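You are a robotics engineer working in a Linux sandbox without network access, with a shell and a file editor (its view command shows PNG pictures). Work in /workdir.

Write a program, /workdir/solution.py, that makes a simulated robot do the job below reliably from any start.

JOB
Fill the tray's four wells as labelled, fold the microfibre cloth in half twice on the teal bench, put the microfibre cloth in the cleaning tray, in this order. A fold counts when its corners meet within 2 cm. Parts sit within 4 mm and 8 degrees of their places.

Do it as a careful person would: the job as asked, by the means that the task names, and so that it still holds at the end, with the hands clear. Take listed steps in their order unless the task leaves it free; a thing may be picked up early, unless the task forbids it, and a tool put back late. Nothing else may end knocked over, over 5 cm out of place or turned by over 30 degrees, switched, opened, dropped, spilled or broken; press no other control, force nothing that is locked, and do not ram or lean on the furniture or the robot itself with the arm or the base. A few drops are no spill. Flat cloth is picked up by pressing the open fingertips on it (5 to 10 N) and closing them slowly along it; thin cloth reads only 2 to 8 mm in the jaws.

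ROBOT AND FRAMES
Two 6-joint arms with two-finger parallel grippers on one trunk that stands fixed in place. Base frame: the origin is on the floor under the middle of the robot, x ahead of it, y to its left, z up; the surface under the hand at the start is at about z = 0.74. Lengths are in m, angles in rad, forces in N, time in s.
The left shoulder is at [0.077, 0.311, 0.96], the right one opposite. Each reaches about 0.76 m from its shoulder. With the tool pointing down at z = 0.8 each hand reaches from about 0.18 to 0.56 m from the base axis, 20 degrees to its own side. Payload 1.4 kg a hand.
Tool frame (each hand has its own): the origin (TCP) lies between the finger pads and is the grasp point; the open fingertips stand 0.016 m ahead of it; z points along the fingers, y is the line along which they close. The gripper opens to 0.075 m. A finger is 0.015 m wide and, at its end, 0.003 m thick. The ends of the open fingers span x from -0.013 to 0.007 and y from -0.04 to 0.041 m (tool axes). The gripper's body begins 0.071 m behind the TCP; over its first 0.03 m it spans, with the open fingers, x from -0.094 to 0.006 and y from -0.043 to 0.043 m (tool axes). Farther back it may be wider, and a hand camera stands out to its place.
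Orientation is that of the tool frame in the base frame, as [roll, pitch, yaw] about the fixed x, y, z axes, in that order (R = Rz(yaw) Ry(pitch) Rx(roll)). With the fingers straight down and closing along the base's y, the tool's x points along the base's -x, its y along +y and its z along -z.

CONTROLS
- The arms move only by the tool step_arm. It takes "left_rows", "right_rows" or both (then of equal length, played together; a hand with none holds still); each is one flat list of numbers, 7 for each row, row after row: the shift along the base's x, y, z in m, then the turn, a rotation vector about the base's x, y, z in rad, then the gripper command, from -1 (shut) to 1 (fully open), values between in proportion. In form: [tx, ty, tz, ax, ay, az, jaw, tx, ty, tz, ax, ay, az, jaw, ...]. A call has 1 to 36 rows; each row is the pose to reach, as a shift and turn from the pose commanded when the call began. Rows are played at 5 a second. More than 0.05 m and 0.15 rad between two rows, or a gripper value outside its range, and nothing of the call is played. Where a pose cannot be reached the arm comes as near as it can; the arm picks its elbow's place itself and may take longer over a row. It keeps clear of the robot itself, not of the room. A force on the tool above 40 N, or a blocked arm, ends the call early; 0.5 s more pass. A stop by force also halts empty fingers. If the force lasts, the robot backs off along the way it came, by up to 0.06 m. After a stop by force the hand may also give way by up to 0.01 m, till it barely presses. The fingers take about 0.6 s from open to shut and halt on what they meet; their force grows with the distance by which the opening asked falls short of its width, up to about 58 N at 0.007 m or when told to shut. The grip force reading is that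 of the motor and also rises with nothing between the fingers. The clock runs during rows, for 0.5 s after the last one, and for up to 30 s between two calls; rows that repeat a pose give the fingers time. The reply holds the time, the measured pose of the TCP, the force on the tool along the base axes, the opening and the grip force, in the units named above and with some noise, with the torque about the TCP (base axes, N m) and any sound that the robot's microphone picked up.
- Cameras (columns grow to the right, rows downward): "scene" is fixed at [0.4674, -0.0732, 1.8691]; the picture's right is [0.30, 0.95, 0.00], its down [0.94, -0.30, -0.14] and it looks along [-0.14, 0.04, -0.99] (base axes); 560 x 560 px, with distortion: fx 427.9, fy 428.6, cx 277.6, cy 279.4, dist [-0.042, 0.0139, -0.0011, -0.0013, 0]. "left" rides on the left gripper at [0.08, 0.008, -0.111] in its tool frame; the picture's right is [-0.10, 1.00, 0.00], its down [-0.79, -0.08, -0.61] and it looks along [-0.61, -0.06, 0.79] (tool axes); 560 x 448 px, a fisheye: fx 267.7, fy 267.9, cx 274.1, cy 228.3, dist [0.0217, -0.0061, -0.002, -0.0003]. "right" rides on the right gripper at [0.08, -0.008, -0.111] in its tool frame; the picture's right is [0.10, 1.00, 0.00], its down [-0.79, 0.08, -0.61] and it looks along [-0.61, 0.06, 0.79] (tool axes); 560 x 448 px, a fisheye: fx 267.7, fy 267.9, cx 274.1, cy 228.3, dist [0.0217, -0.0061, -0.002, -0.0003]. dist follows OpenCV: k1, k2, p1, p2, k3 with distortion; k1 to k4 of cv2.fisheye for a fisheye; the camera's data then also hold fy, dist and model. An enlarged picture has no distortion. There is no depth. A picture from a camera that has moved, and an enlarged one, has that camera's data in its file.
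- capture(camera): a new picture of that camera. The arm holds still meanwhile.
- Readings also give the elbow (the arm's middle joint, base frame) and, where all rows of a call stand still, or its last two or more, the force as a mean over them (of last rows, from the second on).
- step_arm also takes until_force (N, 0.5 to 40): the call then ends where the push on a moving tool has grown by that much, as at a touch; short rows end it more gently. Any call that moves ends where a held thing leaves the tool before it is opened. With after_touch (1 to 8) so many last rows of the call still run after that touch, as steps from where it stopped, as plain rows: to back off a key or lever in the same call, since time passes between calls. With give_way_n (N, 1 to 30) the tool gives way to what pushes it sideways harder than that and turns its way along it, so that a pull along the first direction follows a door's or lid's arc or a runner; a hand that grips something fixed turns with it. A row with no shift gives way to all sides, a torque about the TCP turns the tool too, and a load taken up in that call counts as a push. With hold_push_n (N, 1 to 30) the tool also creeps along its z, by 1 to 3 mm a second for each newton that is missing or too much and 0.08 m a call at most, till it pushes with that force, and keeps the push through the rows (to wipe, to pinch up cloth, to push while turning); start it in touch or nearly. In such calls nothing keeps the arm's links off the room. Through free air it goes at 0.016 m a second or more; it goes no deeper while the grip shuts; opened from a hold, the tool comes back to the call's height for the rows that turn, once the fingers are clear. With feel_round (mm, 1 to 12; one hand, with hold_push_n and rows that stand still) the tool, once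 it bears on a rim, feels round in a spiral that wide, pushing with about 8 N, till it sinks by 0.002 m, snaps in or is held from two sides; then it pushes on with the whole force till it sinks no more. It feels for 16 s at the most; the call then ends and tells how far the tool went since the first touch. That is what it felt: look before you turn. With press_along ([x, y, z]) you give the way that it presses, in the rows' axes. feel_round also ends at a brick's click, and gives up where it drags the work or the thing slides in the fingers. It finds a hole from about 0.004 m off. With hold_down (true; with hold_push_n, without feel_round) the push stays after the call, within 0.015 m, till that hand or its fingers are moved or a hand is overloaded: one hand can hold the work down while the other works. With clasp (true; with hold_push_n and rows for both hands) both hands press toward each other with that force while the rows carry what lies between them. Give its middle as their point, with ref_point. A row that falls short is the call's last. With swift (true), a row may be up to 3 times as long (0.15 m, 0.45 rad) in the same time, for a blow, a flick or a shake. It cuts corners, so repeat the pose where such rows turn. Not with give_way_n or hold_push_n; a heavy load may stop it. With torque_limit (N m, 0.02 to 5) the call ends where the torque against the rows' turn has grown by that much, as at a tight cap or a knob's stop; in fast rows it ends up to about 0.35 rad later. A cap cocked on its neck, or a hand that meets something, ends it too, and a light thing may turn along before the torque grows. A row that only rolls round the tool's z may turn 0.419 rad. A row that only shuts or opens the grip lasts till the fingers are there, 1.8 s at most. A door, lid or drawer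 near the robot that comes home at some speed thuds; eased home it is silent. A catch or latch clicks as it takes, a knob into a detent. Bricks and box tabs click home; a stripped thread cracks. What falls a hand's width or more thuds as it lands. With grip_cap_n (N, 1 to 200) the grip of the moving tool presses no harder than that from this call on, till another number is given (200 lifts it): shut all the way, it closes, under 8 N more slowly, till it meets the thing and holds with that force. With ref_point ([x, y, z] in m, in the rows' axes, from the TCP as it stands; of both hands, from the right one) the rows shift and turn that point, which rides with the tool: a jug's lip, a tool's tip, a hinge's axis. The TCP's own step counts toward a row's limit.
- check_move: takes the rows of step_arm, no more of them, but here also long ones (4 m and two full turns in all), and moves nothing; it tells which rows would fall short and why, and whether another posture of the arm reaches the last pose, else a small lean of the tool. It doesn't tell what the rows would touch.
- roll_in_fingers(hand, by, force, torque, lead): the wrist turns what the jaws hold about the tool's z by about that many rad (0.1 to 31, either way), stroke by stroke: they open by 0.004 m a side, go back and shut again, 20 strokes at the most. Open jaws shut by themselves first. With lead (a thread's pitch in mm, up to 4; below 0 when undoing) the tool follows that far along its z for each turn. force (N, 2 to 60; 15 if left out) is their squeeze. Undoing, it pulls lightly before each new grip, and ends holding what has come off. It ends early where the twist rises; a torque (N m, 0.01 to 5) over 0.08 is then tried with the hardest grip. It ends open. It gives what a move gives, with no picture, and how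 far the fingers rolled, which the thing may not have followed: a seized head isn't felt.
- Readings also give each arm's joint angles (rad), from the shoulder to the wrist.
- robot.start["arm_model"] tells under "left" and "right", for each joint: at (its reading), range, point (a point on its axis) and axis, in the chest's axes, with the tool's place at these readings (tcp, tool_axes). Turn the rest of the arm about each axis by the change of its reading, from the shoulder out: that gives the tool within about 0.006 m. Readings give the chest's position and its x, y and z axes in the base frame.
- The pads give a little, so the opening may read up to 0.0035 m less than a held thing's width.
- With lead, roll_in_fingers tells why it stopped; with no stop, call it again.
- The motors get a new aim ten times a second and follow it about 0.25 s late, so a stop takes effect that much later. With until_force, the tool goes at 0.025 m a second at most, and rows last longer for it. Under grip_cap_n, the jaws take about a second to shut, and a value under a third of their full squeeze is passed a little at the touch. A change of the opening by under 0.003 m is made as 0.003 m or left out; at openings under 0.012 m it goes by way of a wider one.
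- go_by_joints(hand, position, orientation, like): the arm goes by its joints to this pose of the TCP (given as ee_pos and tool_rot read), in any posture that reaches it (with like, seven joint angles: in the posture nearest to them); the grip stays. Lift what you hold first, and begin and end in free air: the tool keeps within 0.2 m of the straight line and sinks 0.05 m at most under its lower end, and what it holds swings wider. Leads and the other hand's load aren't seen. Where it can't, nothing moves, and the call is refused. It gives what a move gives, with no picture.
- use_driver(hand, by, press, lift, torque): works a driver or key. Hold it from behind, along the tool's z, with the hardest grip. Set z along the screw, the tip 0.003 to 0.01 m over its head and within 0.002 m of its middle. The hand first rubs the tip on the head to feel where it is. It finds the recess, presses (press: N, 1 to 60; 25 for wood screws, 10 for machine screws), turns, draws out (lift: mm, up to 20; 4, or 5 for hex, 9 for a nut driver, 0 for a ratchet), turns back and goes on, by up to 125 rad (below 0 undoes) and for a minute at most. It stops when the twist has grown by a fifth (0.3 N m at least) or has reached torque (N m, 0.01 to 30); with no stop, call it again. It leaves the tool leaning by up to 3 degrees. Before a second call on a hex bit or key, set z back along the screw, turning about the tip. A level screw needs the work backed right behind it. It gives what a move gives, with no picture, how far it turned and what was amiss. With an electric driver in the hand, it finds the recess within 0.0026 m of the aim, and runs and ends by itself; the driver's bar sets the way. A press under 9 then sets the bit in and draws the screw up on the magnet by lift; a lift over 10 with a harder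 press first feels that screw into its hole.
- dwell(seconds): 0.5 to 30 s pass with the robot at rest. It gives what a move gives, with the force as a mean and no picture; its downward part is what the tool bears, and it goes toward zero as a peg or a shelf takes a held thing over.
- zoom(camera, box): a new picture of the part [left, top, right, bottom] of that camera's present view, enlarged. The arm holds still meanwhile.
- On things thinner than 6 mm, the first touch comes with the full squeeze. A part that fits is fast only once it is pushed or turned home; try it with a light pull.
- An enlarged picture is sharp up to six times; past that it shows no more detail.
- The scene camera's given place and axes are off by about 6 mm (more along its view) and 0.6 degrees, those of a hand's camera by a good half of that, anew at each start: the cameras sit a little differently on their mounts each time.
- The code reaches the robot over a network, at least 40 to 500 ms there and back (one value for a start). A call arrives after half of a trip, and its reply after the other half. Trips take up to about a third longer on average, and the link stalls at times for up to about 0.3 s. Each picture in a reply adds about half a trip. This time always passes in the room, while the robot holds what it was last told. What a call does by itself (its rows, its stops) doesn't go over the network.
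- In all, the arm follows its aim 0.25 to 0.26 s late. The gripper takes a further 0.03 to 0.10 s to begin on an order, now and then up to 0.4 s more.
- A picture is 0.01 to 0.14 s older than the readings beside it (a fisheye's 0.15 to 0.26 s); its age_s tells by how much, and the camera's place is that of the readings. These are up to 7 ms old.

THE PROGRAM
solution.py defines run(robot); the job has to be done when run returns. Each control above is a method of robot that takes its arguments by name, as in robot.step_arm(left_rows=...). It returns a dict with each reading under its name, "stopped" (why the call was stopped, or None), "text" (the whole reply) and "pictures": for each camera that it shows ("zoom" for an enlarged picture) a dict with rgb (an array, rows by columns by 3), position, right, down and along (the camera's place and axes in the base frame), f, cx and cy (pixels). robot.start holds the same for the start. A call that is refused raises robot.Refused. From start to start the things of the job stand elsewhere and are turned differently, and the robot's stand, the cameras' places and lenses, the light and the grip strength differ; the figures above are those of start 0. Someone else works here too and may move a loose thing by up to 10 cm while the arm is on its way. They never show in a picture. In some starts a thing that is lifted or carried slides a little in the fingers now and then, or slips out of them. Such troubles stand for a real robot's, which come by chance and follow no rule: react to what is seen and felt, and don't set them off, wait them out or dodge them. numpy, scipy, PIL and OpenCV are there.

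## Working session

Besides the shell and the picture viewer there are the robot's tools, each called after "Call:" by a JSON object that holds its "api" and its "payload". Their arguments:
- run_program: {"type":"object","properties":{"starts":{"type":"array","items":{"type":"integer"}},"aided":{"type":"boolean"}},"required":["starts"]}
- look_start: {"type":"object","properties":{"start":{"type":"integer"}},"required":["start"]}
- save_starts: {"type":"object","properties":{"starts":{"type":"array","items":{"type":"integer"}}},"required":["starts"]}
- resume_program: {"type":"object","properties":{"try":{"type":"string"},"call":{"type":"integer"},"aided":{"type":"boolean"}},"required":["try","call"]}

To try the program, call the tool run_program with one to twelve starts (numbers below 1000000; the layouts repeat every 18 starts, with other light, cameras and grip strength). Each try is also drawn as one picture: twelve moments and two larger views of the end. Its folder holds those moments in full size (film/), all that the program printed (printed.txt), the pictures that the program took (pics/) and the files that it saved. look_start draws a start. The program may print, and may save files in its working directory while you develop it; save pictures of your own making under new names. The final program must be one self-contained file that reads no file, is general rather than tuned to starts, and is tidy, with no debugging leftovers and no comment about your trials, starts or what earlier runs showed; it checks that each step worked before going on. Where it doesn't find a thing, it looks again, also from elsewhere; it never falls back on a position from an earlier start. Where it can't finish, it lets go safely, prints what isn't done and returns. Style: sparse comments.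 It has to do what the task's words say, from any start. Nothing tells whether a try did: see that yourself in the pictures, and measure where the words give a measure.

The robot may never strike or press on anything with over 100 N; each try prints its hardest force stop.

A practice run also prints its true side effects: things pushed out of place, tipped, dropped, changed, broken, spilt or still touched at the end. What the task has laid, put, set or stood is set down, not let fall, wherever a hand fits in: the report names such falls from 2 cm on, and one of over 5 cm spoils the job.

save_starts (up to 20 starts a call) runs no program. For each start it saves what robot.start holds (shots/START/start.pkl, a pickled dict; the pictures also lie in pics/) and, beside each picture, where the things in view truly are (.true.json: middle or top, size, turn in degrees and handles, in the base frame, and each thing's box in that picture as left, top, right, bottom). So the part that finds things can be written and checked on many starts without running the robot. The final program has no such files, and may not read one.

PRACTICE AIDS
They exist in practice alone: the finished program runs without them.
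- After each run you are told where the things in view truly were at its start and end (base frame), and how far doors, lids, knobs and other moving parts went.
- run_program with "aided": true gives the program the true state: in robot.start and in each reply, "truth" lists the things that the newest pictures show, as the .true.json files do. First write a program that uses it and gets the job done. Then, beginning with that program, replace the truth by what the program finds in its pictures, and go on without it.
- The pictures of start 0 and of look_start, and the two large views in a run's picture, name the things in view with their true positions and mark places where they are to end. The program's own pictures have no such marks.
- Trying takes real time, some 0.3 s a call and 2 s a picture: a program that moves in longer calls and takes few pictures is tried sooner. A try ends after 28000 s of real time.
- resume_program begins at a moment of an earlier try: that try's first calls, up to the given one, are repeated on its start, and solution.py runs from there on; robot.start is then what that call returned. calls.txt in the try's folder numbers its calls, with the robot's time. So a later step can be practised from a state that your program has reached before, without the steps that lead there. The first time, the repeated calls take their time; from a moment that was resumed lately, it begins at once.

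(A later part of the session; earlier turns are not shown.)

View /workdir/tmp/m.png

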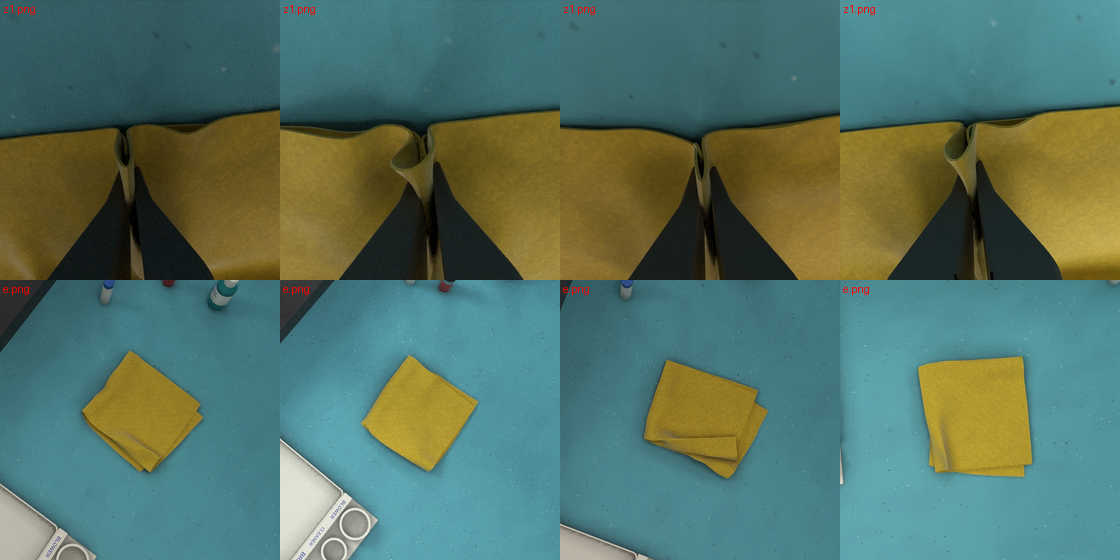

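```bash
cd /workdir; ls; cat build.sh; cat src/10_base.py; cat src/20_cam.py
```

```text
__pycache__
build.sh
core.py
dev.py
dry.py
exp.py
exp2.py
harness.py
mont.py
pics
runs
shots
show.sh
solution.py
src
start0
sum.sh
tmp
vis.py
#!/bin/bash
cd /workdir
cat src/[1-8]*.py > core.py
"""Fill the tray's wells, fold the cloth twice and lay it in the tray.

The scene camera maps the specks in the bench top. The hand cameras find themselves
on that map, which gives each arm's joint errors; all moves are planned in true poses.
"""
import re

import cv2
import numpy as np
from scipy import ndimage
from scipy.optimize import least_squares
from scipy.spatial import cKDTree
from scipy.spatial.transform import Rotation

BENCH = 0.74
UP = np.array([0.0, 0.0, 1.0])
DOWN = np.diag([-1.0, 1.0, -1.0])
OPEN = 0.075
TIP = 0.016
JOINTS = [0, 1, 3, 4, 5, 6]


class Trouble(Exception):
    """A step that did not work."""


class OutOfReach(Trouble):
    """A move that the arm cannot make."""


# ---------------------------------------------------------------- geometry

def rot(v):
    return cv2.Rodrigues(np.asarray(v, float))[0]


def rotvec(R):
    return Rotation.from_matrix(R).as_rotvec()


def nearest_rotation(M):
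    u, _, v = np.linalg.svd(np.asarray(M, float))
    return u @ v


def norm(v):
    return np.linalg.norm(v, axis=-1)


def unit(v):
    v = np.asarray(v, float)
    return v / (norm(v)[..., None] + 1e-12)


def wrap(a):
    return (a + np.pi) % (2 * np.pi) - np.pi


def heading(a):
    return np.array([np.cos(a), np.sin(a), 0.0])


def bearing(v):
    return np.arctan2(v[1], v[0])


def at(p, z):
    return np.array([p[0], p[1], z])


def tool(yaw, tilt=0.0):
    """Fingers down, leaning by tilt toward the heading yaw, closing across it."""
    return rot([0, 0, yaw]) @ rot([0, -tilt, 0]) @ DOWN


def yaw_tilt(R):
    yaw = bearing(np.cross(R[:, 1], UP))
    return yaw, np.arctan2(R[:, 2] @ heading(yaw), -R[2, 2])


def skew(v):
    return np.cross(np.eye(3), np.asarray(v)[..., None, :])


def line(a, b, step=0.025, turn=0.1, rows=1):
    """Poses (position, rotation, opening) from after a up to b."""
    w = rotvec(b[1] @ a[1].T)
    n = int(max(rows, np.ceil(norm(b[0] - a[0]) / step), np.ceil(norm(w) / turn)))
    return [(a[0] + (b[0] - a[0]) * s, rot(w * s) @ a[1], a[2] + (b[2] - a[2]) * s)
            for s in np.arange(1, n + 1) / n]


def route(poses, **pace):
    return [p for a, b in zip(poses, poses[1:]) for p in line(a, b, **pace)]


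class Chain:
    """Kinematics of one arm."""

    def __init__(self, model, chest):
        self.q0 = np.array(model['at'])[JOINTS]
        self.limits = np.array(model['range'])[JOINTS]
        self.points = np.array(model['point'])[JOINTS] + chest
        self.axes = unit(np.array(model['axis'])[JOINTS])
        self.p0 = np.array(model['tcp']) + chest
        self.R0 = nearest_rotation(np.array(model['tool_axes']).T)

    def frames(self, q):
        R, t, points, axes = np.eye(3), np.zeros(3), [], []
        for point, axis, angle in zip(self.points, self.axes, q - self.q0):
            points.append(R @ point + t)
            axes.append(R @ axis)
            R = R @ rot(axis * angle)
            t = points[-1] - R @ point
        return R @ self.p0 + t, R @ self.R0, np.array(points), np.array(axes)

    def pose(self, q):
        return self.frames(q)[:2]

    def solve(self, p, R, q):
        """Joint angles for a pose, and how far they miss it."""
        for _ in range(30):
            now, turned, points, axes = self.frames(q)
            miss = np.r_[p - now, 0.2 * rotvec(R @ turned.T)]
            if np.abs(miss).max() < 3e-5:
                break
            J = np.vstack([np.cross(axes, now - points).T, 0.2 * axes.T])
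            step = np.linalg.solve(J.T @ J + 1e-5 * np.eye(6), J.T @ miss)
            q = q + step * min(1.0, 0.4 / np.abs(step).max())
            q[2] = max(q[2], 0.3)
        return q, norm(miss)

    def load(self, q):
        """Rough gravity torque on each joint."""
        p, _, points, axes = self.frames(q)
        centres = [points[0], (points[1] + points[2]) / 2, (points[2] + points[3]) / 2,
                   points[4], points[5], 0.7 * points[5] + 0.3 * p]
        masses = np.array([0.0, 1.2, 0.9, 0.4, 0.35, 0.7])
        levers = np.triu(np.ones((6, 6)))[..., None] * (np.array(centres) - points[:, None])
        return (axes * np.cross(masses @ levers, -9.8 * UP)).sum(1)


# ---------------------------------------------------------------- cameras

class View:
    """A picture with its camera."""

    def __init__(self, picture):
        self.rgb = picture['rgb']
        self.p = np.array(picture['position'], float)
        self.R = nearest_rotation(np.array([picture[k] for k in ('right', 'down', 'along')]).T)
        self.f = np.array([picture['f'], picture.get('fy', picture['f'])])
        self.c = np.array([picture['cx'], picture['cy']])
        self.model = picture.get('model')
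        self.k = np.array(picture.get('dist', []), float)
        self.hand = None

    def _distort(self, x):
        if self.model != 'radial':
            return x
        k, a, b = self.k, x[..., :1], x[..., 1:]
        r = np.minimum(a * a + b * b, 2.0)
        tangent = [2 * k[2] * a * b + k[3] * (r + 2 * a * a), 2 * k[3] * a * b + k[2] * (r + 2 * b * b)]
        return x * (1 + k[0] * r + k[1] * r ** 2 + k[4] * r ** 3) + np.concatenate(tangent, -1)

    def _fisheye(self, t):
        return 1 + sum(k * t ** (2 * i + 2) for i, k in enumerate(self.k))

    def project(self, points):
        X = (np.asarray(points, float) - self.p) @ self.R
        if self.model == 'fisheye':
            t = np.minimum(np.arctan2(norm(X[..., :2]), X[..., 2]), 1.6)[..., None]
            x = unit(X[..., :2]) * t * self._fisheye(t)
        else:
            x = self._distort(X[..., :2] / np.maximum(X[..., 2:], 1e-3))
        return x * self.f + self.c

    def rays(self, pixels):
        """Directions in the camera's axes."""
        d = (np.asarray(pixels, float) - self.c) / self.f
        if self.model == 'fisheye':
            t = r = norm(d)[..., None]
            for _ in range(6):
                t = r / self._fisheye(t)
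            return np.concatenate([unit(d) * np.sin(t), np.cos(t)], -1)
        x = d
        for _ in range(6):
            x = x + d - self._distort(x)
        return unit(np.concatenate([x, np.ones_like(x[..., :1])], -1))

    def ground(self, pixels, z=BENCH):
        d = self.rays(pixels) @ self.R.T
        return self.p + d * (z - self.p[2]) / np.minimum(d[..., 2:], -1e-3)

    def inside(self, pixels, margin=0):
        size = np.array(self.rgb.shape[1::-1])
        ok = ((pixels >= margin) & (pixels <= size - 1 - margin)).all(-1)
        return ok & (norm(pixels - self.c) < 285 - margin) if self.model == 'fisheye' else ok

    def box(self, points, margin=4):
        """A square zoom box round some points."""
        px = self.project(points).reshape(-1, 2)
        size = np.array(self.rgb.shape[1::-1]) - 1
        half = np.clip(np.ptp(px, axis=0).max() / 2 + margin, 35, size.min() / 2)
        mid = np.clip((px.min(0) + px.max(0)) / 2, half, size - half)
        return [int(v) for v in np.r_[mid - half, mid + half]]


def sample(image, pixels):
    flat = np.asarray(pixels, np.float32).reshape(-1, 2)
    padded = np.zeros((-(-len(flat) // 1000) * 1000, 2), np.float32)
    padded[:len(flat)] = flat
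    out = cv2.remap(image, padded.reshape(-1, 1000, 2), None, cv2.INTER_LINEAR, borderMode=cv2.BORDER_REPLICATE)
    return out.reshape(len(padded), -1)[:len(flat)].reshape(np.shape(pixels)[:-1] + image.shape[2:])


def channels(rgb, blur=3):
    return np.moveaxis(cv2.medianBlur(rgb, blur).astype(np.float32) + 2, -1, 0)


def teal(rgb):
    r, g, b = channels(rgb, 5)
    return (r < 0.82 * g) & (b > 0.75 * g) & (b < 1.4 * g) & (g > 40)


def specks(rgb, least):
    """Light and dark specks in the bench top: pixels and signed strengths."""
    bench = ndimage.binary_closing(teal(rgb), iterations=2).astype(np.uint8)
    bench = cv2.erode(bench, np.ones((11, 11), np.uint8), borderValue=0) > 0
    if bench.sum() < 500:
        return np.zeros((0, 2)), np.zeros(0)
    grey = np.log(rgb.astype(np.float32) @ np.float32([0.3, 0.4, 0.3]) + 8)
    d = cv2.GaussianBlur(grey, (0, 0), 1.1) - cv2.GaussianBlur(grey, (0, 0), 2.2)
    d /= 1.48 * np.median(np.abs(d[bench])) + 1e-6
    size = np.abs(d)
    y, x = np.nonzero(bench & (size > least) & (size >= cv2.dilate(size, np.ones((7, 7), np.uint8))))
    xx = d[y, x + 1] + d[y, x - 1] - 2 * d[y, x]
    yy = d[y + 1, x] + d[y - 1, x] - 2 * d[y, x]
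    xy = (d[y + 1, x + 1] + d[y - 1, x - 1] - d[y + 1, x - 1] - d[y - 1, x + 1]) / 4
    round_ = xx * yy - xy ** 2 > 0.13 * (xx + yy) ** 2
    x, y, xx, yy = x[round_], y[round_], xx[round_], yy[round_]
    return np.c_[x - (d[y, x + 1] - d[y, x - 1]) / (2 * xx), y - (d[y + 1, x] - d[y - 1, x]) / (2 * yy)], d[y, x]


def bench_hits(p, R, rays, pivot):
    """Where rays meet the bench, and how that follows a shift and a turn about pivot."""
    w = rays @ R.T
    fall = np.minimum(w[:, 2], -0.05)
    reach = (BENCH - p[2]) / fall
    hits = p + w * reach[:, None]
    A = np.tile(np.eye(3)[:2], (len(w), 1, 1))
    A[:, :, 2] = -w[:, :2] / fall[:, None]
    return hits[:, :2], np.concatenate([A, -A @ skew(hits - pivot)], 2), reach


def moved(p, R, x, pivot):
    return pivot + x[:3] + rot(x[3:]) @ (p - pivot), rot(x[3:]) @ R


class SpeckMap:
    """The bench's specks as the scene camera sees them."""

    def __init__(self, view):
        self.p, self.R = view.p, view.R
        self.rays, self.signs = np.zeros((0, 3)), np.zeros(0)
        self.place(self.p, self.R)

    def place(self, p, R):
        self.p, self.R = p, R
        self.xy, self.J, _ = bench_hits(p, R, self.rays, p)
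        self.tree = cKDTree(np.c_[self.xy, self.signs])

    def add(self, view):
        pixels, strength = specks(view.rgb, 4.5)
        rays, signs = view.rays(pixels), np.sign(strength)
        new = self.tree.query(np.c_[bench_hits(self.p, self.R, rays, self.p)[0], signs])[0] > 0.002
        self.rays, self.signs = np.vstack([self.rays, rays[new]]), np.r_[self.signs, signs[new]]
        self.place(self.p, self.R)

    def _search(self, hits, J, noise, signs, prior, beam=120):
        """Beam search over the pairings of specks, with a Kalman update for each."""
        X, P, score = np.zeros((1, 6)), prior[None], np.zeros(1)
        for hit, Ji, N, sign in zip(hits, J, noise, signs):
            guess = hit + X @ Ji.T
            PJ = P @ Ji.T
            S = Ji @ PJ + 2 * N
            W = np.linalg.inv(S)
            k = 24 if len(X) < beam else 6
            e = self.xy[self.tree.query(np.c_[guess, np.full(len(X), sign)], k)[1]] - guess[:, None]
            gain = np.log(6.4e-5) - 0.5 * (np.log(np.linalg.det(S))[:, None] + np.einsum('bki,bij,bkj->bk', e, W, e))
            gain = (np.c_[gain, np.full(len(X), np.log(0.4))] + score[:, None]).ravel()
            best = np.argsort(-gain)[:beam]
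            b, c = np.divmod(best, k + 1)
            K = (PJ @ W)[b] * (c < k)[:, None, None]
            X = X[b] + np.einsum('bij,bj->bi', K, e[b, np.minimum(c, k - 1)])
            P, score = P[b] - K @ PJ[b].transpose(0, 2, 1), gain[best]
        return X[0], P[0], score[0]

    def locate(self, view, pivot, shift, turn):
        """The camera's true pose, its information, and how it follows the scene camera's pose."""
        pixels, strength = specks(view.rgb, 3.8)
        if len(pixels) < 6 or len(self.xy) < 100:
            return None
        rays, signs = view.rays(pixels), np.sign(strength)
        hits, J, reach = bench_hits(view.p, view.R, rays, pivot)
        usable = (reach < 0.5) & (np.abs(J[:, :, 2]).max(1) < 3) & (self.tree.query(np.c_[hits, signs])[0] < 0.04)
        keep = [i for i in np.argsort(-np.minimum(np.abs(strength), 9) / np.sqrt(reach)) if usable[i]]
        if len(keep) < 6:
            return None
        rays, signs, hits, J, reach = rays[keep], signs[keep], hits[keep], J[keep], reach[keep]
        noise = J[:, :, :3] @ J[:, :, :3].transpose(0, 2, 1) * (reach[:, None, None] * 0.0026) ** 2
        noise += np.eye(2) * 0.0004 ** 2
        prior = np.diag(np.repeat([shift, turn], 3) ** 2)
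        x, C, score = self._search(hits[:45], J[:45], noise[:45], signs[:45], prior)
        if score < (25 if turn > 0.02 else 12):
            return None
        guess = hits + J @ x
        for _ in range(5):
            match = self.tree.query(np.c_[guess, signs])[1]
            e = self.xy[match] - guess
            good = np.einsum('ni,nij,nj->n', e, np.linalg.inv(noise + J @ C @ J.transpose(0, 2, 1)), e) < 8
            p, R = moved(view.p, view.R, x, pivot)
            hits, J, _ = bench_hits(p, R, rays, pivot + x[:3])
            JW = J[good].transpose(0, 2, 1) @ np.linalg.inv(noise[good])
            info = (JW @ J[good]).sum(0)
            C = np.linalg.inv(info + np.linalg.inv(prior))
            dx = C @ (np.einsum('nij,nj->i', JW, (self.xy[match] - hits)[good]) - np.linalg.solve(prior, x))
            x = np.r_[x[:3] + dx[:3], rotvec(rot(dx[3:]) @ rot(x[3:]))]
            guess = hits + J @ dx
        if good.sum() < 8:
            return None
        return moved(view.p, view.R, x, pivot), C, C @ (JW @ self.J[match[good]]).sum(0)
```

```bash
cd /workdir; cat src/30_arm.py
```

```text
# ---------------------------------------------------------------- arms

# An arm's errors: joint offsets, sag under load and backlash, the camera's seat, and the
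# tool's shift in the middle of its work space, where the readings are nearly right.
ERROR_MEAN = np.r_[0, -0.005, 0, 0, 0, 0, 0, 0.0007, 0, 0.0073, 0.007, 0,
                   -0.003, -0.0017, -0.0004, -0.0008, -0.003, -0.0018, np.zeros(9)]
ERROR_SPREAD = np.r_[0.008, 0.01, 0.01, 0.065, 0.05, 0.06, 1e-5, 0.0005, 0.0007, 0.003, 0.005, 0.003,
                     np.full(6, 0.001), np.full(3, 0.0006), np.full(3, 0.005), np.full(3, 0.0012)]
SCENE_SPREAD = np.array([0.006, 0.006, 0.012, 0.01, 0.01, 0.01])
WOBBLE = np.diag(np.repeat([0.0006, 0.0025], 3) ** 2)
FRICTION = np.array([0.008, 0.024, 0.021, 0.021, 0.019, 0.015])
STIFFNESS = np.array([80.0, 80.0, 80.0, 10.0, 10.0, 10.0])
FINGER_APEX = np.array([0.0058, 0.0395, 0.0160])


class Arm:
    def __init__(self, name, start):
        self.name, self.side = name, 1 if name == 'left' else -1
        self.chain = Chain(start['arm_model'][name], np.array(start['chest position']))
        self.shoulder = self.chain.points[0]
        self.read(start)
        middle = self.chain.solve(np.array([0.4, 0.3 * self.side, 0.85]), DOWN, self.q)[0]
        self.middle = middle, np.array([np.ones(6), self.chain.load(middle), np.zeros(6)])
        self.fixes = []
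        self.adopt(ERROR_MEAN)
        self.aim, self.jaw = self.q.copy(), self.opening
        self.way, self.droop = np.zeros(6), np.zeros(6)
        self.plain = View(start['pictures'][name])
        p, R = self.chain.pose(self.q)
        self.mount = R.T @ (self.plain.p - p), R.T @ self.plain.R

    def read(self, reply):
        p = np.array(reply[self.name + '_ee_pos'])
        R = Rotation.from_euler('xyz', reply[self.name + '_tool_rot']).as_matrix()
        q = np.array(reply[self.name + '_joint angles'])[JOINTS]
        exact, miss = self.chain.solve(p, R, q)
        self.q = exact if miss < 1e-3 and np.abs(exact - q).max() < 0.01 else q
        self.opening = reply[self.name + '_opening']
        self.grip = reply[self.name + '_grasp_force']
        self.force = np.array(reply[self.name + '_ft_force'])

    def adopt(self, errors):
        self.errors, self.shift = errors, np.zeros(3)
        p, _, self.middle_gradient = self.model(*self.middle)
        self.shift = self.chain.pose(self.middle[0])[0] - p + errors[24:]

    def terms(self):
        return np.array([np.ones(6), self.chain.load(self.q), np.tanh((self.aim - self.q - self.droop) / 0.005)])

    def model(self, q, terms):
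        """The tool's true pose at these readings, and its gradient by the joints' errors."""
        p, R, points, axes = self.chain.frames(q + (terms * self.errors[:18].reshape(3, 6)).sum(0))
        J = np.vstack([np.cross(axes, p - points).T, axes.T])
        return p + self.shift, R, np.hstack([J * term for term in terms])

    def pose(self):
        return self.model(self.q, self.terms())[:2]

    def state(self):
        return (*self.pose(), self.jaw)

    def camera(self, p, R):
        return p + R @ (self.mount[0] + self.errors[18:21]), R @ rot(self.errors[21:24]) @ self.mount[1]

    def view_from(self, p, R):
        self.plain.p, self.plain.R = self.camera(p, R)
        return self.plain

    def joints(self, p, R, near=None):
        """Readings at which the tool truly has this pose, or None."""
        if near is None:
            swing = self.side * -bearing(p - self.shoulder)
            roll = wrap(yaw_tilt(R)[0] - bearing(p - self.shoulder))
            near = np.array([swing, 0.8, 1.2, 1.0, 1.57, self.side * roll])
        q, miss = self.chain.solve(p - self.shift, R, near + self.errors[:6])
        q = q - self.errors[:6] - self.errors[6:12] * self.chain.load(q)
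        room = np.minimum(q - self.chain.limits[:, 0], self.chain.limits[:, 1] - q)
        return q if miss < 5e-4 and room.min() > 0.02 and q[2] > 0.38 else None

    def misfit(self, fix):
        """How far a camera fix lies from the error model, and the model's gradient."""
        p, R, J = self.model(fix['q'], fix['terms'])
        J[:3] -= self.middle_gradient[:3]
        cp, cR = self.camera(p, R)
        turn = fix['pose'][1] @ cR.T
        miss = np.r_[fix['pose'][0] + turn @ (p - cp) - p, rotvec(turn)]
        seat = np.block([[R, skew(cp - p) @ R], [np.zeros((3, 3)), R]])
        return miss, np.hstack([J, seat, np.eye(6)[:, :3]])

    def strain(self, force):
        """The lead of the joints that makes the tool push with this force."""
        p, _, points, axes = self.chain.frames(self.q)
        return np.cross(axes, p - points) @ force / STIFFNESS

    def aims(self, path):
        """Joint aims for a path: each joint is led by its friction."""
        q, way, out = self.q, np.clip((self.aim - self.q - self.droop) / FRICTION, -1, 1), []
        for p, R, jaw in path:
            target = self.joints(p, R, q)
            if target is None:
                raise OutOfReach(f'the {self.name} hand cannot reach {np.round(p, 2)}')
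            step = target - q
            way = np.where(np.abs(step) > 0.0015, np.sign(step), way)
            aim = target + self.droop + way * (FRICTION - self.errors[12:18])
            out.append((np.clip(aim, self.chain.limits[:, 0] + 0.002, self.chain.limits[:, 1] - 0.002), jaw))
            q = target
        return out


def finger_shift(view, mount):
    """Shift and roll of the camera's seat that put the open fingertips where they are seen."""
    p, R = mount
    centre = FINGER_APEX * [1, 0, 1]
    across = np.array([0.0, 1.0, 0.0])
    sight = unit((centre - p) * [1, 0, 1])
    back = np.cross(across, sight)
    back *= -np.sign(back[2])
    view.p, view.R = p, R
    span, found = np.arange(-0.012, 0.012, 0.0001), []
    grey = cv2.GaussianBlur(view.rgb.astype(np.float32).mean(2), (0, 0), 0.6)
    for side in (-1, 1):
        grid = centre + (side * FINGER_APEX[1] + span)[None, :, None] * across + span[:, None, None] * back
        patch = sample(grey, view.project(grid))
        dark, light = np.percentile(patch[-30:], 10), np.median(patch[:120])
        labels = ndimage.label(patch < (dark + light) / 2)[0]
        finger = labels == np.bincount(labels[-1], minlength=2)[1:].argmax() + 1
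        rows = np.nonzero(finger.sum(1) >= 10)[0]
        if light < 1.5 * dark + 8 or len(rows) < 50 or rows[0] < 30:
            return None
        y, x = np.nonzero(finger[rows[0]:rows[0] + 30])
        if not 700 < len(x) < 1500:
            return None
        found.append([side * FINGER_APEX[1] + span[0] + 0.0001 * x.mean(), span[0] + 0.0001 * (rows[0] + y.mean())])
    (y0, h0), (y1, h1) = found
    scale = 2 * FINGER_APEX[1] / (y1 - y0)
    seen = centre + (y0 + y1) / 2 * across + ((h0 + h1) / 2 - 0.0017) * back
    roll = rot(np.cross(unit((y1 - y0) * across + (h1 - h0) * back), across))
    return np.r_[centre - scale * roll @ (seen - p) - p, rotvec(roll)]


class Rig:
    """The robot, moved and read in true poses."""

    def __init__(self, robot):
        self.robot = robot
        self.left, self.right = self.arms = [Arm(name, robot.start) for name in ('left', 'right')]
        self.scene = View(robot.start['pictures']['scene'])
        self.map = SpeckMap(self.scene)
        self.calibrated = False

    @staticmethod
    def _steps(aims):
        """Rows of joint aims, split until each is short enough for the robot."""
        def split(a, b):
            for arm in aims:
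                (p0, R0), (p1, R1) = arm.chain.pose(a[arm][0]), arm.chain.pose(b[arm][0])
                if norm(p1 - p0) > 0.047 or norm(rotvec(R1 @ R0.T)) > 0.143:
                    middle = {arm: ((a[arm][0] + b[arm][0]) / 2, b[arm][1]) for arm in aims}
                    return split(a, middle) + split(middle, b)
            return [b]

        steps = [{arm: (arm.aim, arm.jaw) for arm in aims}]
        for i in range(max(len(a) for a in aims.values())):
            steps += split(steps[-1], {arm: a[min(i, len(a) - 1)] for arm, a in aims.items()})
        return steps[1:]

    @staticmethod
    def _rows(steps):
        rows = {}
        for arm in steps[0]:
            p0, R0 = arm.chain.pose(arm.aim)
            poses = [(*arm.chain.pose(step[arm][0]), step[arm][1]) for step in steps]
            rows[arm.name + '_rows'] = [float(v) for p, R, jaw in poses for v in
                                        (*(p - p0), *rotvec(R @ R0.T), np.clip(2 * jaw / OPEN - 1, -1, 1))]
        return rows

    def send(self, aims, free=True, **options):
        """Play joint aims; returns why the robot stopped, if it did."""
        steps = self._steps(aims)
        for chunk in np.array_split(np.array(steps), -(-len(steps) // 36)):
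            reply = self.robot.step_arm(**self._rows(chunk), **options)
            stop = reply['stopped']
            short = dict(re.findall(r'(left|right) hand out of reach[^:]*: rows? (\d+)', reply['text']))
            for arm in self.arms:
                before = arm.q
                arm.read(reply)
                if arm in aims and short and not stop:
                    arm.aim, arm.jaw = chunk[min(map(int, short.values())) - 1][arm]
                    if arm.name in short:
                        arm.aim = arm.q + arm.droop + np.clip(arm.aim - arm.q - arm.droop, -FRICTION, FRICTION)
                elif arm in aims:
                    self._track(arm, before, [step[arm] for step in chunk], stop, free and not options)
                elif stop and 'measured one' in stop and f'{arm.name} hand' in stop:
                    arm.aim = arm.q.copy()
            if stop or short:
                return stop or 'out of reach'
        return None

    @staticmethod
    def _track(arm, before, steps, stop, free):
        """Keep account of the commanded joints and of how far the arm droops below them."""
        start, (arm.aim, arm.jaw) = arm.aim, steps[-1]
        if stop and "row's line" in stop:
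            here = arm.chain.pose(arm.q)[0]
            ends = [start] + [step[0] for step in steps]
            dense = [a + (b - a) * s for a, b in zip(ends, ends[1:]) for s in np.linspace(0, 1, 10)]
            arm.aim = min(dense, key=lambda q: norm(arm.chain.pose(q)[0] - here))
        elif stop:
            arm.aim = arm.q.copy()
        elif free:
            lag = arm.aim - arm.q - arm.droop
            last_step = steps[-1][0] - ([start] + [s[0] for s in steps if np.any(s[0] != steps[-1][0])])[-1]
            led = (np.abs(arm.q - before) > 0.003) & (lag * last_step > 0) & (np.abs(lag) > 0.4 * FRICTION)
            arm.droop += np.where(led | (np.abs(lag) > FRICTION), 0.7 * (lag - np.sign(lag) * FRICTION), 0)
        if stop:
            arm.jaw = arm.opening if steps[-1][1] > arm.opening else max(steps[-1][1], 0.0)

    def play(self, paths, rest=1, **options):
        aims = {}
        for arm, path in paths.items():
            before = path[-2] if len(path) > 1 else arm.state()
            ease = [line(before, path[-1], 1, 1, 10)[i] for i in (5, 8, 9)]
            far = norm(path[-1][0] - before[0]) > 0.008 or norm(rotvec(path[-1][1] @ before[1].T)) > 0.03
            aims[arm] = arm.aims(path[:-1] + ease if far else path)
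        count = max(len(a) for a in aims.values()) + rest
        return self.send({arm: a + a[-1:] * (count - len(a)) for arm, a in aims.items()}, **options)

    def move(self, arm, p=None, R=None, jaw=None, step=0.025, **options):
        now = arm.state()
        goal = [a if b is None else b for a, b in zip(now, (p, R, jaw))]
        return self.play({arm: line(now, goal, step)}, **options)

    def settle(self, goals, within=0.001, tries=4):
        """Nudge hands onto their poses."""
        for _ in range(tries):
            off = {arm: goal for arm, goal in goals.items() if norm(arm.pose()[0] - goal[0]) > within
                   or norm(rotvec(goal[1] @ arm.pose()[1].T)) > 8 * within}
            if not off:
                return
            self.play({arm: [(*goal[:2], arm.jaw)] for arm, goal in off.items()})

    def swing(self, goals):
        """Go by the joints through free air."""
        aims = {}
        for arm, (p, R, jaw) in goals.items():
            q = arm.joints(p, R)
            if q is None:
                raise OutOfReach(f'the {arm.name} hand cannot reach {np.round(p, 2)}')
            q = q + arm.droop + np.sign(q - arm.q) * FRICTION
            n = max(2, int(np.abs(q - arm.aim).max() / 0.085) + 2)
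            shares = np.sin(np.linspace(0, np.pi / 2, n + 1)[1:]) * 0.5 + np.arange(1, n + 1) / n * 0.5
            aims[arm] = [(arm.aim + (q - arm.aim) * s, jaw) for s in (*shares, 1, 1)]
        return self.send(aims)

    def grip(self, jaws, rows=3, rest=2, **options):
        return self.send({arm: [(arm.aim, arm.jaw + (jaw - arm.jaw) * min(1, k / rows)) for k in range(1, rows + rest + 1)]
                          for arm, jaw in jaws.items()}, **options)

    def overhead(self, points=None):
        """The scene camera's picture, or the part of it round some points."""
        if points is None:
            view = View(self.robot.capture(camera='scene')['pictures']['scene'])
        else:
            view = View(self.robot.zoom(camera='scene', box=self.scene.box(points))['pictures']['zoom'])
        view.p, view.R = self.map.p, self.map.R
        return view

    def look(self, arm, points=None, learn=True):
        """A hand camera's picture, whole (which can also refine the arm's model) or round some points."""
        if points is None:
            view = View(self.robot.capture(camera=arm.name)['pictures'][arm.name])
        else:
            box = arm.view_from(*arm.pose()).box(points)
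            view = View(self.robot.zoom(camera=arm.name, box=box)['pictures']['zoom'])
        view.p, view.R = arm.camera(*arm.pose())
        if points is None and learn:
            spread = (0.004, 0.015) if len(arm.fixes) > 2 else (0.006, 0.06)
            found = self.map.locate(view, arm.pose()[0], *spread)
            if found:
                arm.fixes.append(dict(q=arm.q, terms=arm.terms(), pose=found[0], C=found[1], follows=found[2],
                                      pivot=arm.pose()[0]))
                del arm.fixes[14:-30]
                self.fit([arm])
                view.p, view.R = arm.camera(*arm.pose())
        view.hand = (*arm.pose(), arm.opening)
        return view

    def fit(self, arms):
        """Fit the arms' errors to their fixes; until calibrated, the scene camera's pose too."""
        size = len(ERROR_MEAN)
        spread = np.r_[np.tile(ERROR_SPREAD, len(arms)), SCENE_SPREAD * (1e-4 if self.calibrated else 1)]
        scene = np.zeros(6)
        for _ in range(2 if self.calibrated else 4):
            H = np.diag(spread ** -2.0)
            g = -H @ np.concatenate([arm.errors - ERROR_MEAN for arm in arms] + [scene])
            for i, arm in enumerate(arms):
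                for fix in arm.fixes:
                    miss, J = arm.misfit(fix)
                    miss = miss + fix['follows'] @ scene
                    A = np.zeros((6, len(spread)))
                    A[:, i * size:(i + 1) * size], A[:, -6:] = J, -fix['follows']
                    W = np.linalg.inv(fix['C'] + WOBBLE)
                    if self.calibrated:
                        W /= max(1.0, miss @ W @ miss / 15)
                    H, g = H + A.T @ W @ A, g + A.T @ W @ miss
            step = np.linalg.solve(H, g)
            for i, arm in enumerate(arms):
                arm.adopt(arm.errors + step[i * size:(i + 1) * size])
            scene = scene + step[-6:]
        return scene

    def park(self, *arms):
        self.rise(*arms)
        self.swing({arm: (np.array([0.13, 0.57 * arm.side, 1.0]), tool(1.2 * arm.side, 0.3), arm.jaw) for arm in arms})

    def rise(self, *arms, height=0.93):
        """Lift hands straight up, drawing in and leaning out as far as the reach needs."""
        paths = {}
        for arm in arms:
            path = [arm.state()]
            while path[-1][0][2] < height - 0.005:
                p, R, jaw = path[-1]
                out = unit(at(p - arm.shoulder, 0))
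                ways = [(p + 0.02 * UP - pull * out, rot(lean * np.cross(out, UP)) @ R, jaw)
                        for pull, lean in ((0, 0), (0, 0.04), (0.01, 0.06), (0.025, 0.08), (-0.01, -0.06))]
                way = next((w for w in ways if arm.joints(w[0], w[1]) is not None), None)
                if way is None:
                    break
                path.append(way)
            if len(path) > 1:
                paths[arm] = path[1:]
        if paths:
            self.play(paths, rest=0)

    def survey(self):
        """Add the bench's specks within reach to the map."""
        self.scene = whole = self.overhead()
        bench = teal(whole.rgb)
        half = 0.21 * whole.f[0] / (whole.p[2] - BENCH)
        pixels = np.argwhere(bench)[::37, ::-1]
        places = whole.ground(pixels)
        pixels = pixels[(places[:, 0] < 0.9) & (np.abs(places[:, 1]) < 0.58)]
        total = len(pixels)
        while len(pixels) > 0.04 * total:
            centres = np.clip(pixels[::7], half, np.array(bench.shape[::-1]) - 1 - half)
            covered = np.abs(pixels[None] - centres[:, None]).max(2) < half - 2
            best = covered.sum(1).argmax()
            if not covered[best].any():
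                break
            box = [int(v) for v in np.r_[centres[best] - half, centres[best] + half]]
            self.map.add(View(self.robot.zoom(camera='scene', box=box)['pictures']['zoom']))
            pixels = pixels[~covered[best]]

    def calibrate(self):
        """Find the arms' joint errors, the cameras' seats and the scene camera's true pose."""
        self.park(*self.arms)
        self.survey()
        seats = {arm: [] for arm in self.arms}
        stations = [(0.40, 0.33, 0.93, -0.5, 0.25), (0.55, 0.27, 0.92, 0.1, 0.55), (0.47, 0.15, 0.91, 0.5, 0.35),
                    (0.44, 0.17, 0.90, -0.9, 0.15), (0.34, 0.19, 0.91, 0.0, 0.05), (0.50, 0.20, 0.90, -0.2, 0.35),
                    (0.48, 0.28, 0.91, -0.7, 0.35), (0.38, 0.22, 0.92, 0.3, 0.2)]
        for n, (x, y, z, yaw, tilt) in enumerate(stations):
            if n >= 5 and all(len(arm.fixes) >= 4 and len(seats[arm]) >= 2 for arm in self.arms):
                break
            self.swing({arm: (np.array([x, y * arm.side, z]), tool(yaw * arm.side, tilt), OPEN) for arm in self.arms})
            for arm in self.arms:
                self.look(arm)
                if len(seats[arm]) < 3:
                    p, R = arm.pose()
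                    seat = finger_shift(self.look(arm, p + np.array([[0, 0.052, TIP], [0, -0.052, TIP]]) @ R.T), arm.mount)
                    if seat is not None:
                        seats[arm].append(seat)
        for arm in self.arms:
            if len(arm.fixes) < 3:
                raise Trouble(f'the {arm.name} camera does not find the bench')
            if seats[arm]:
                seat = np.median(seats[arm], axis=0)
                arm.mount = arm.mount[0] + seat[:3], rot(seat[3:]) @ arm.mount[1]
        scene = self.fit(self.arms)
        self.map.place(*moved(self.map.p, self.map.R, scene, self.map.p))
        self.scene.p, self.scene.R = self.map.p, self.map.R
        for arm in self.arms:
            for fix in arm.fixes:
                fix['pose'] = moved(*fix['pose'], fix['follows'] @ scene, fix['pivot'])
        self.calibrated = True
```

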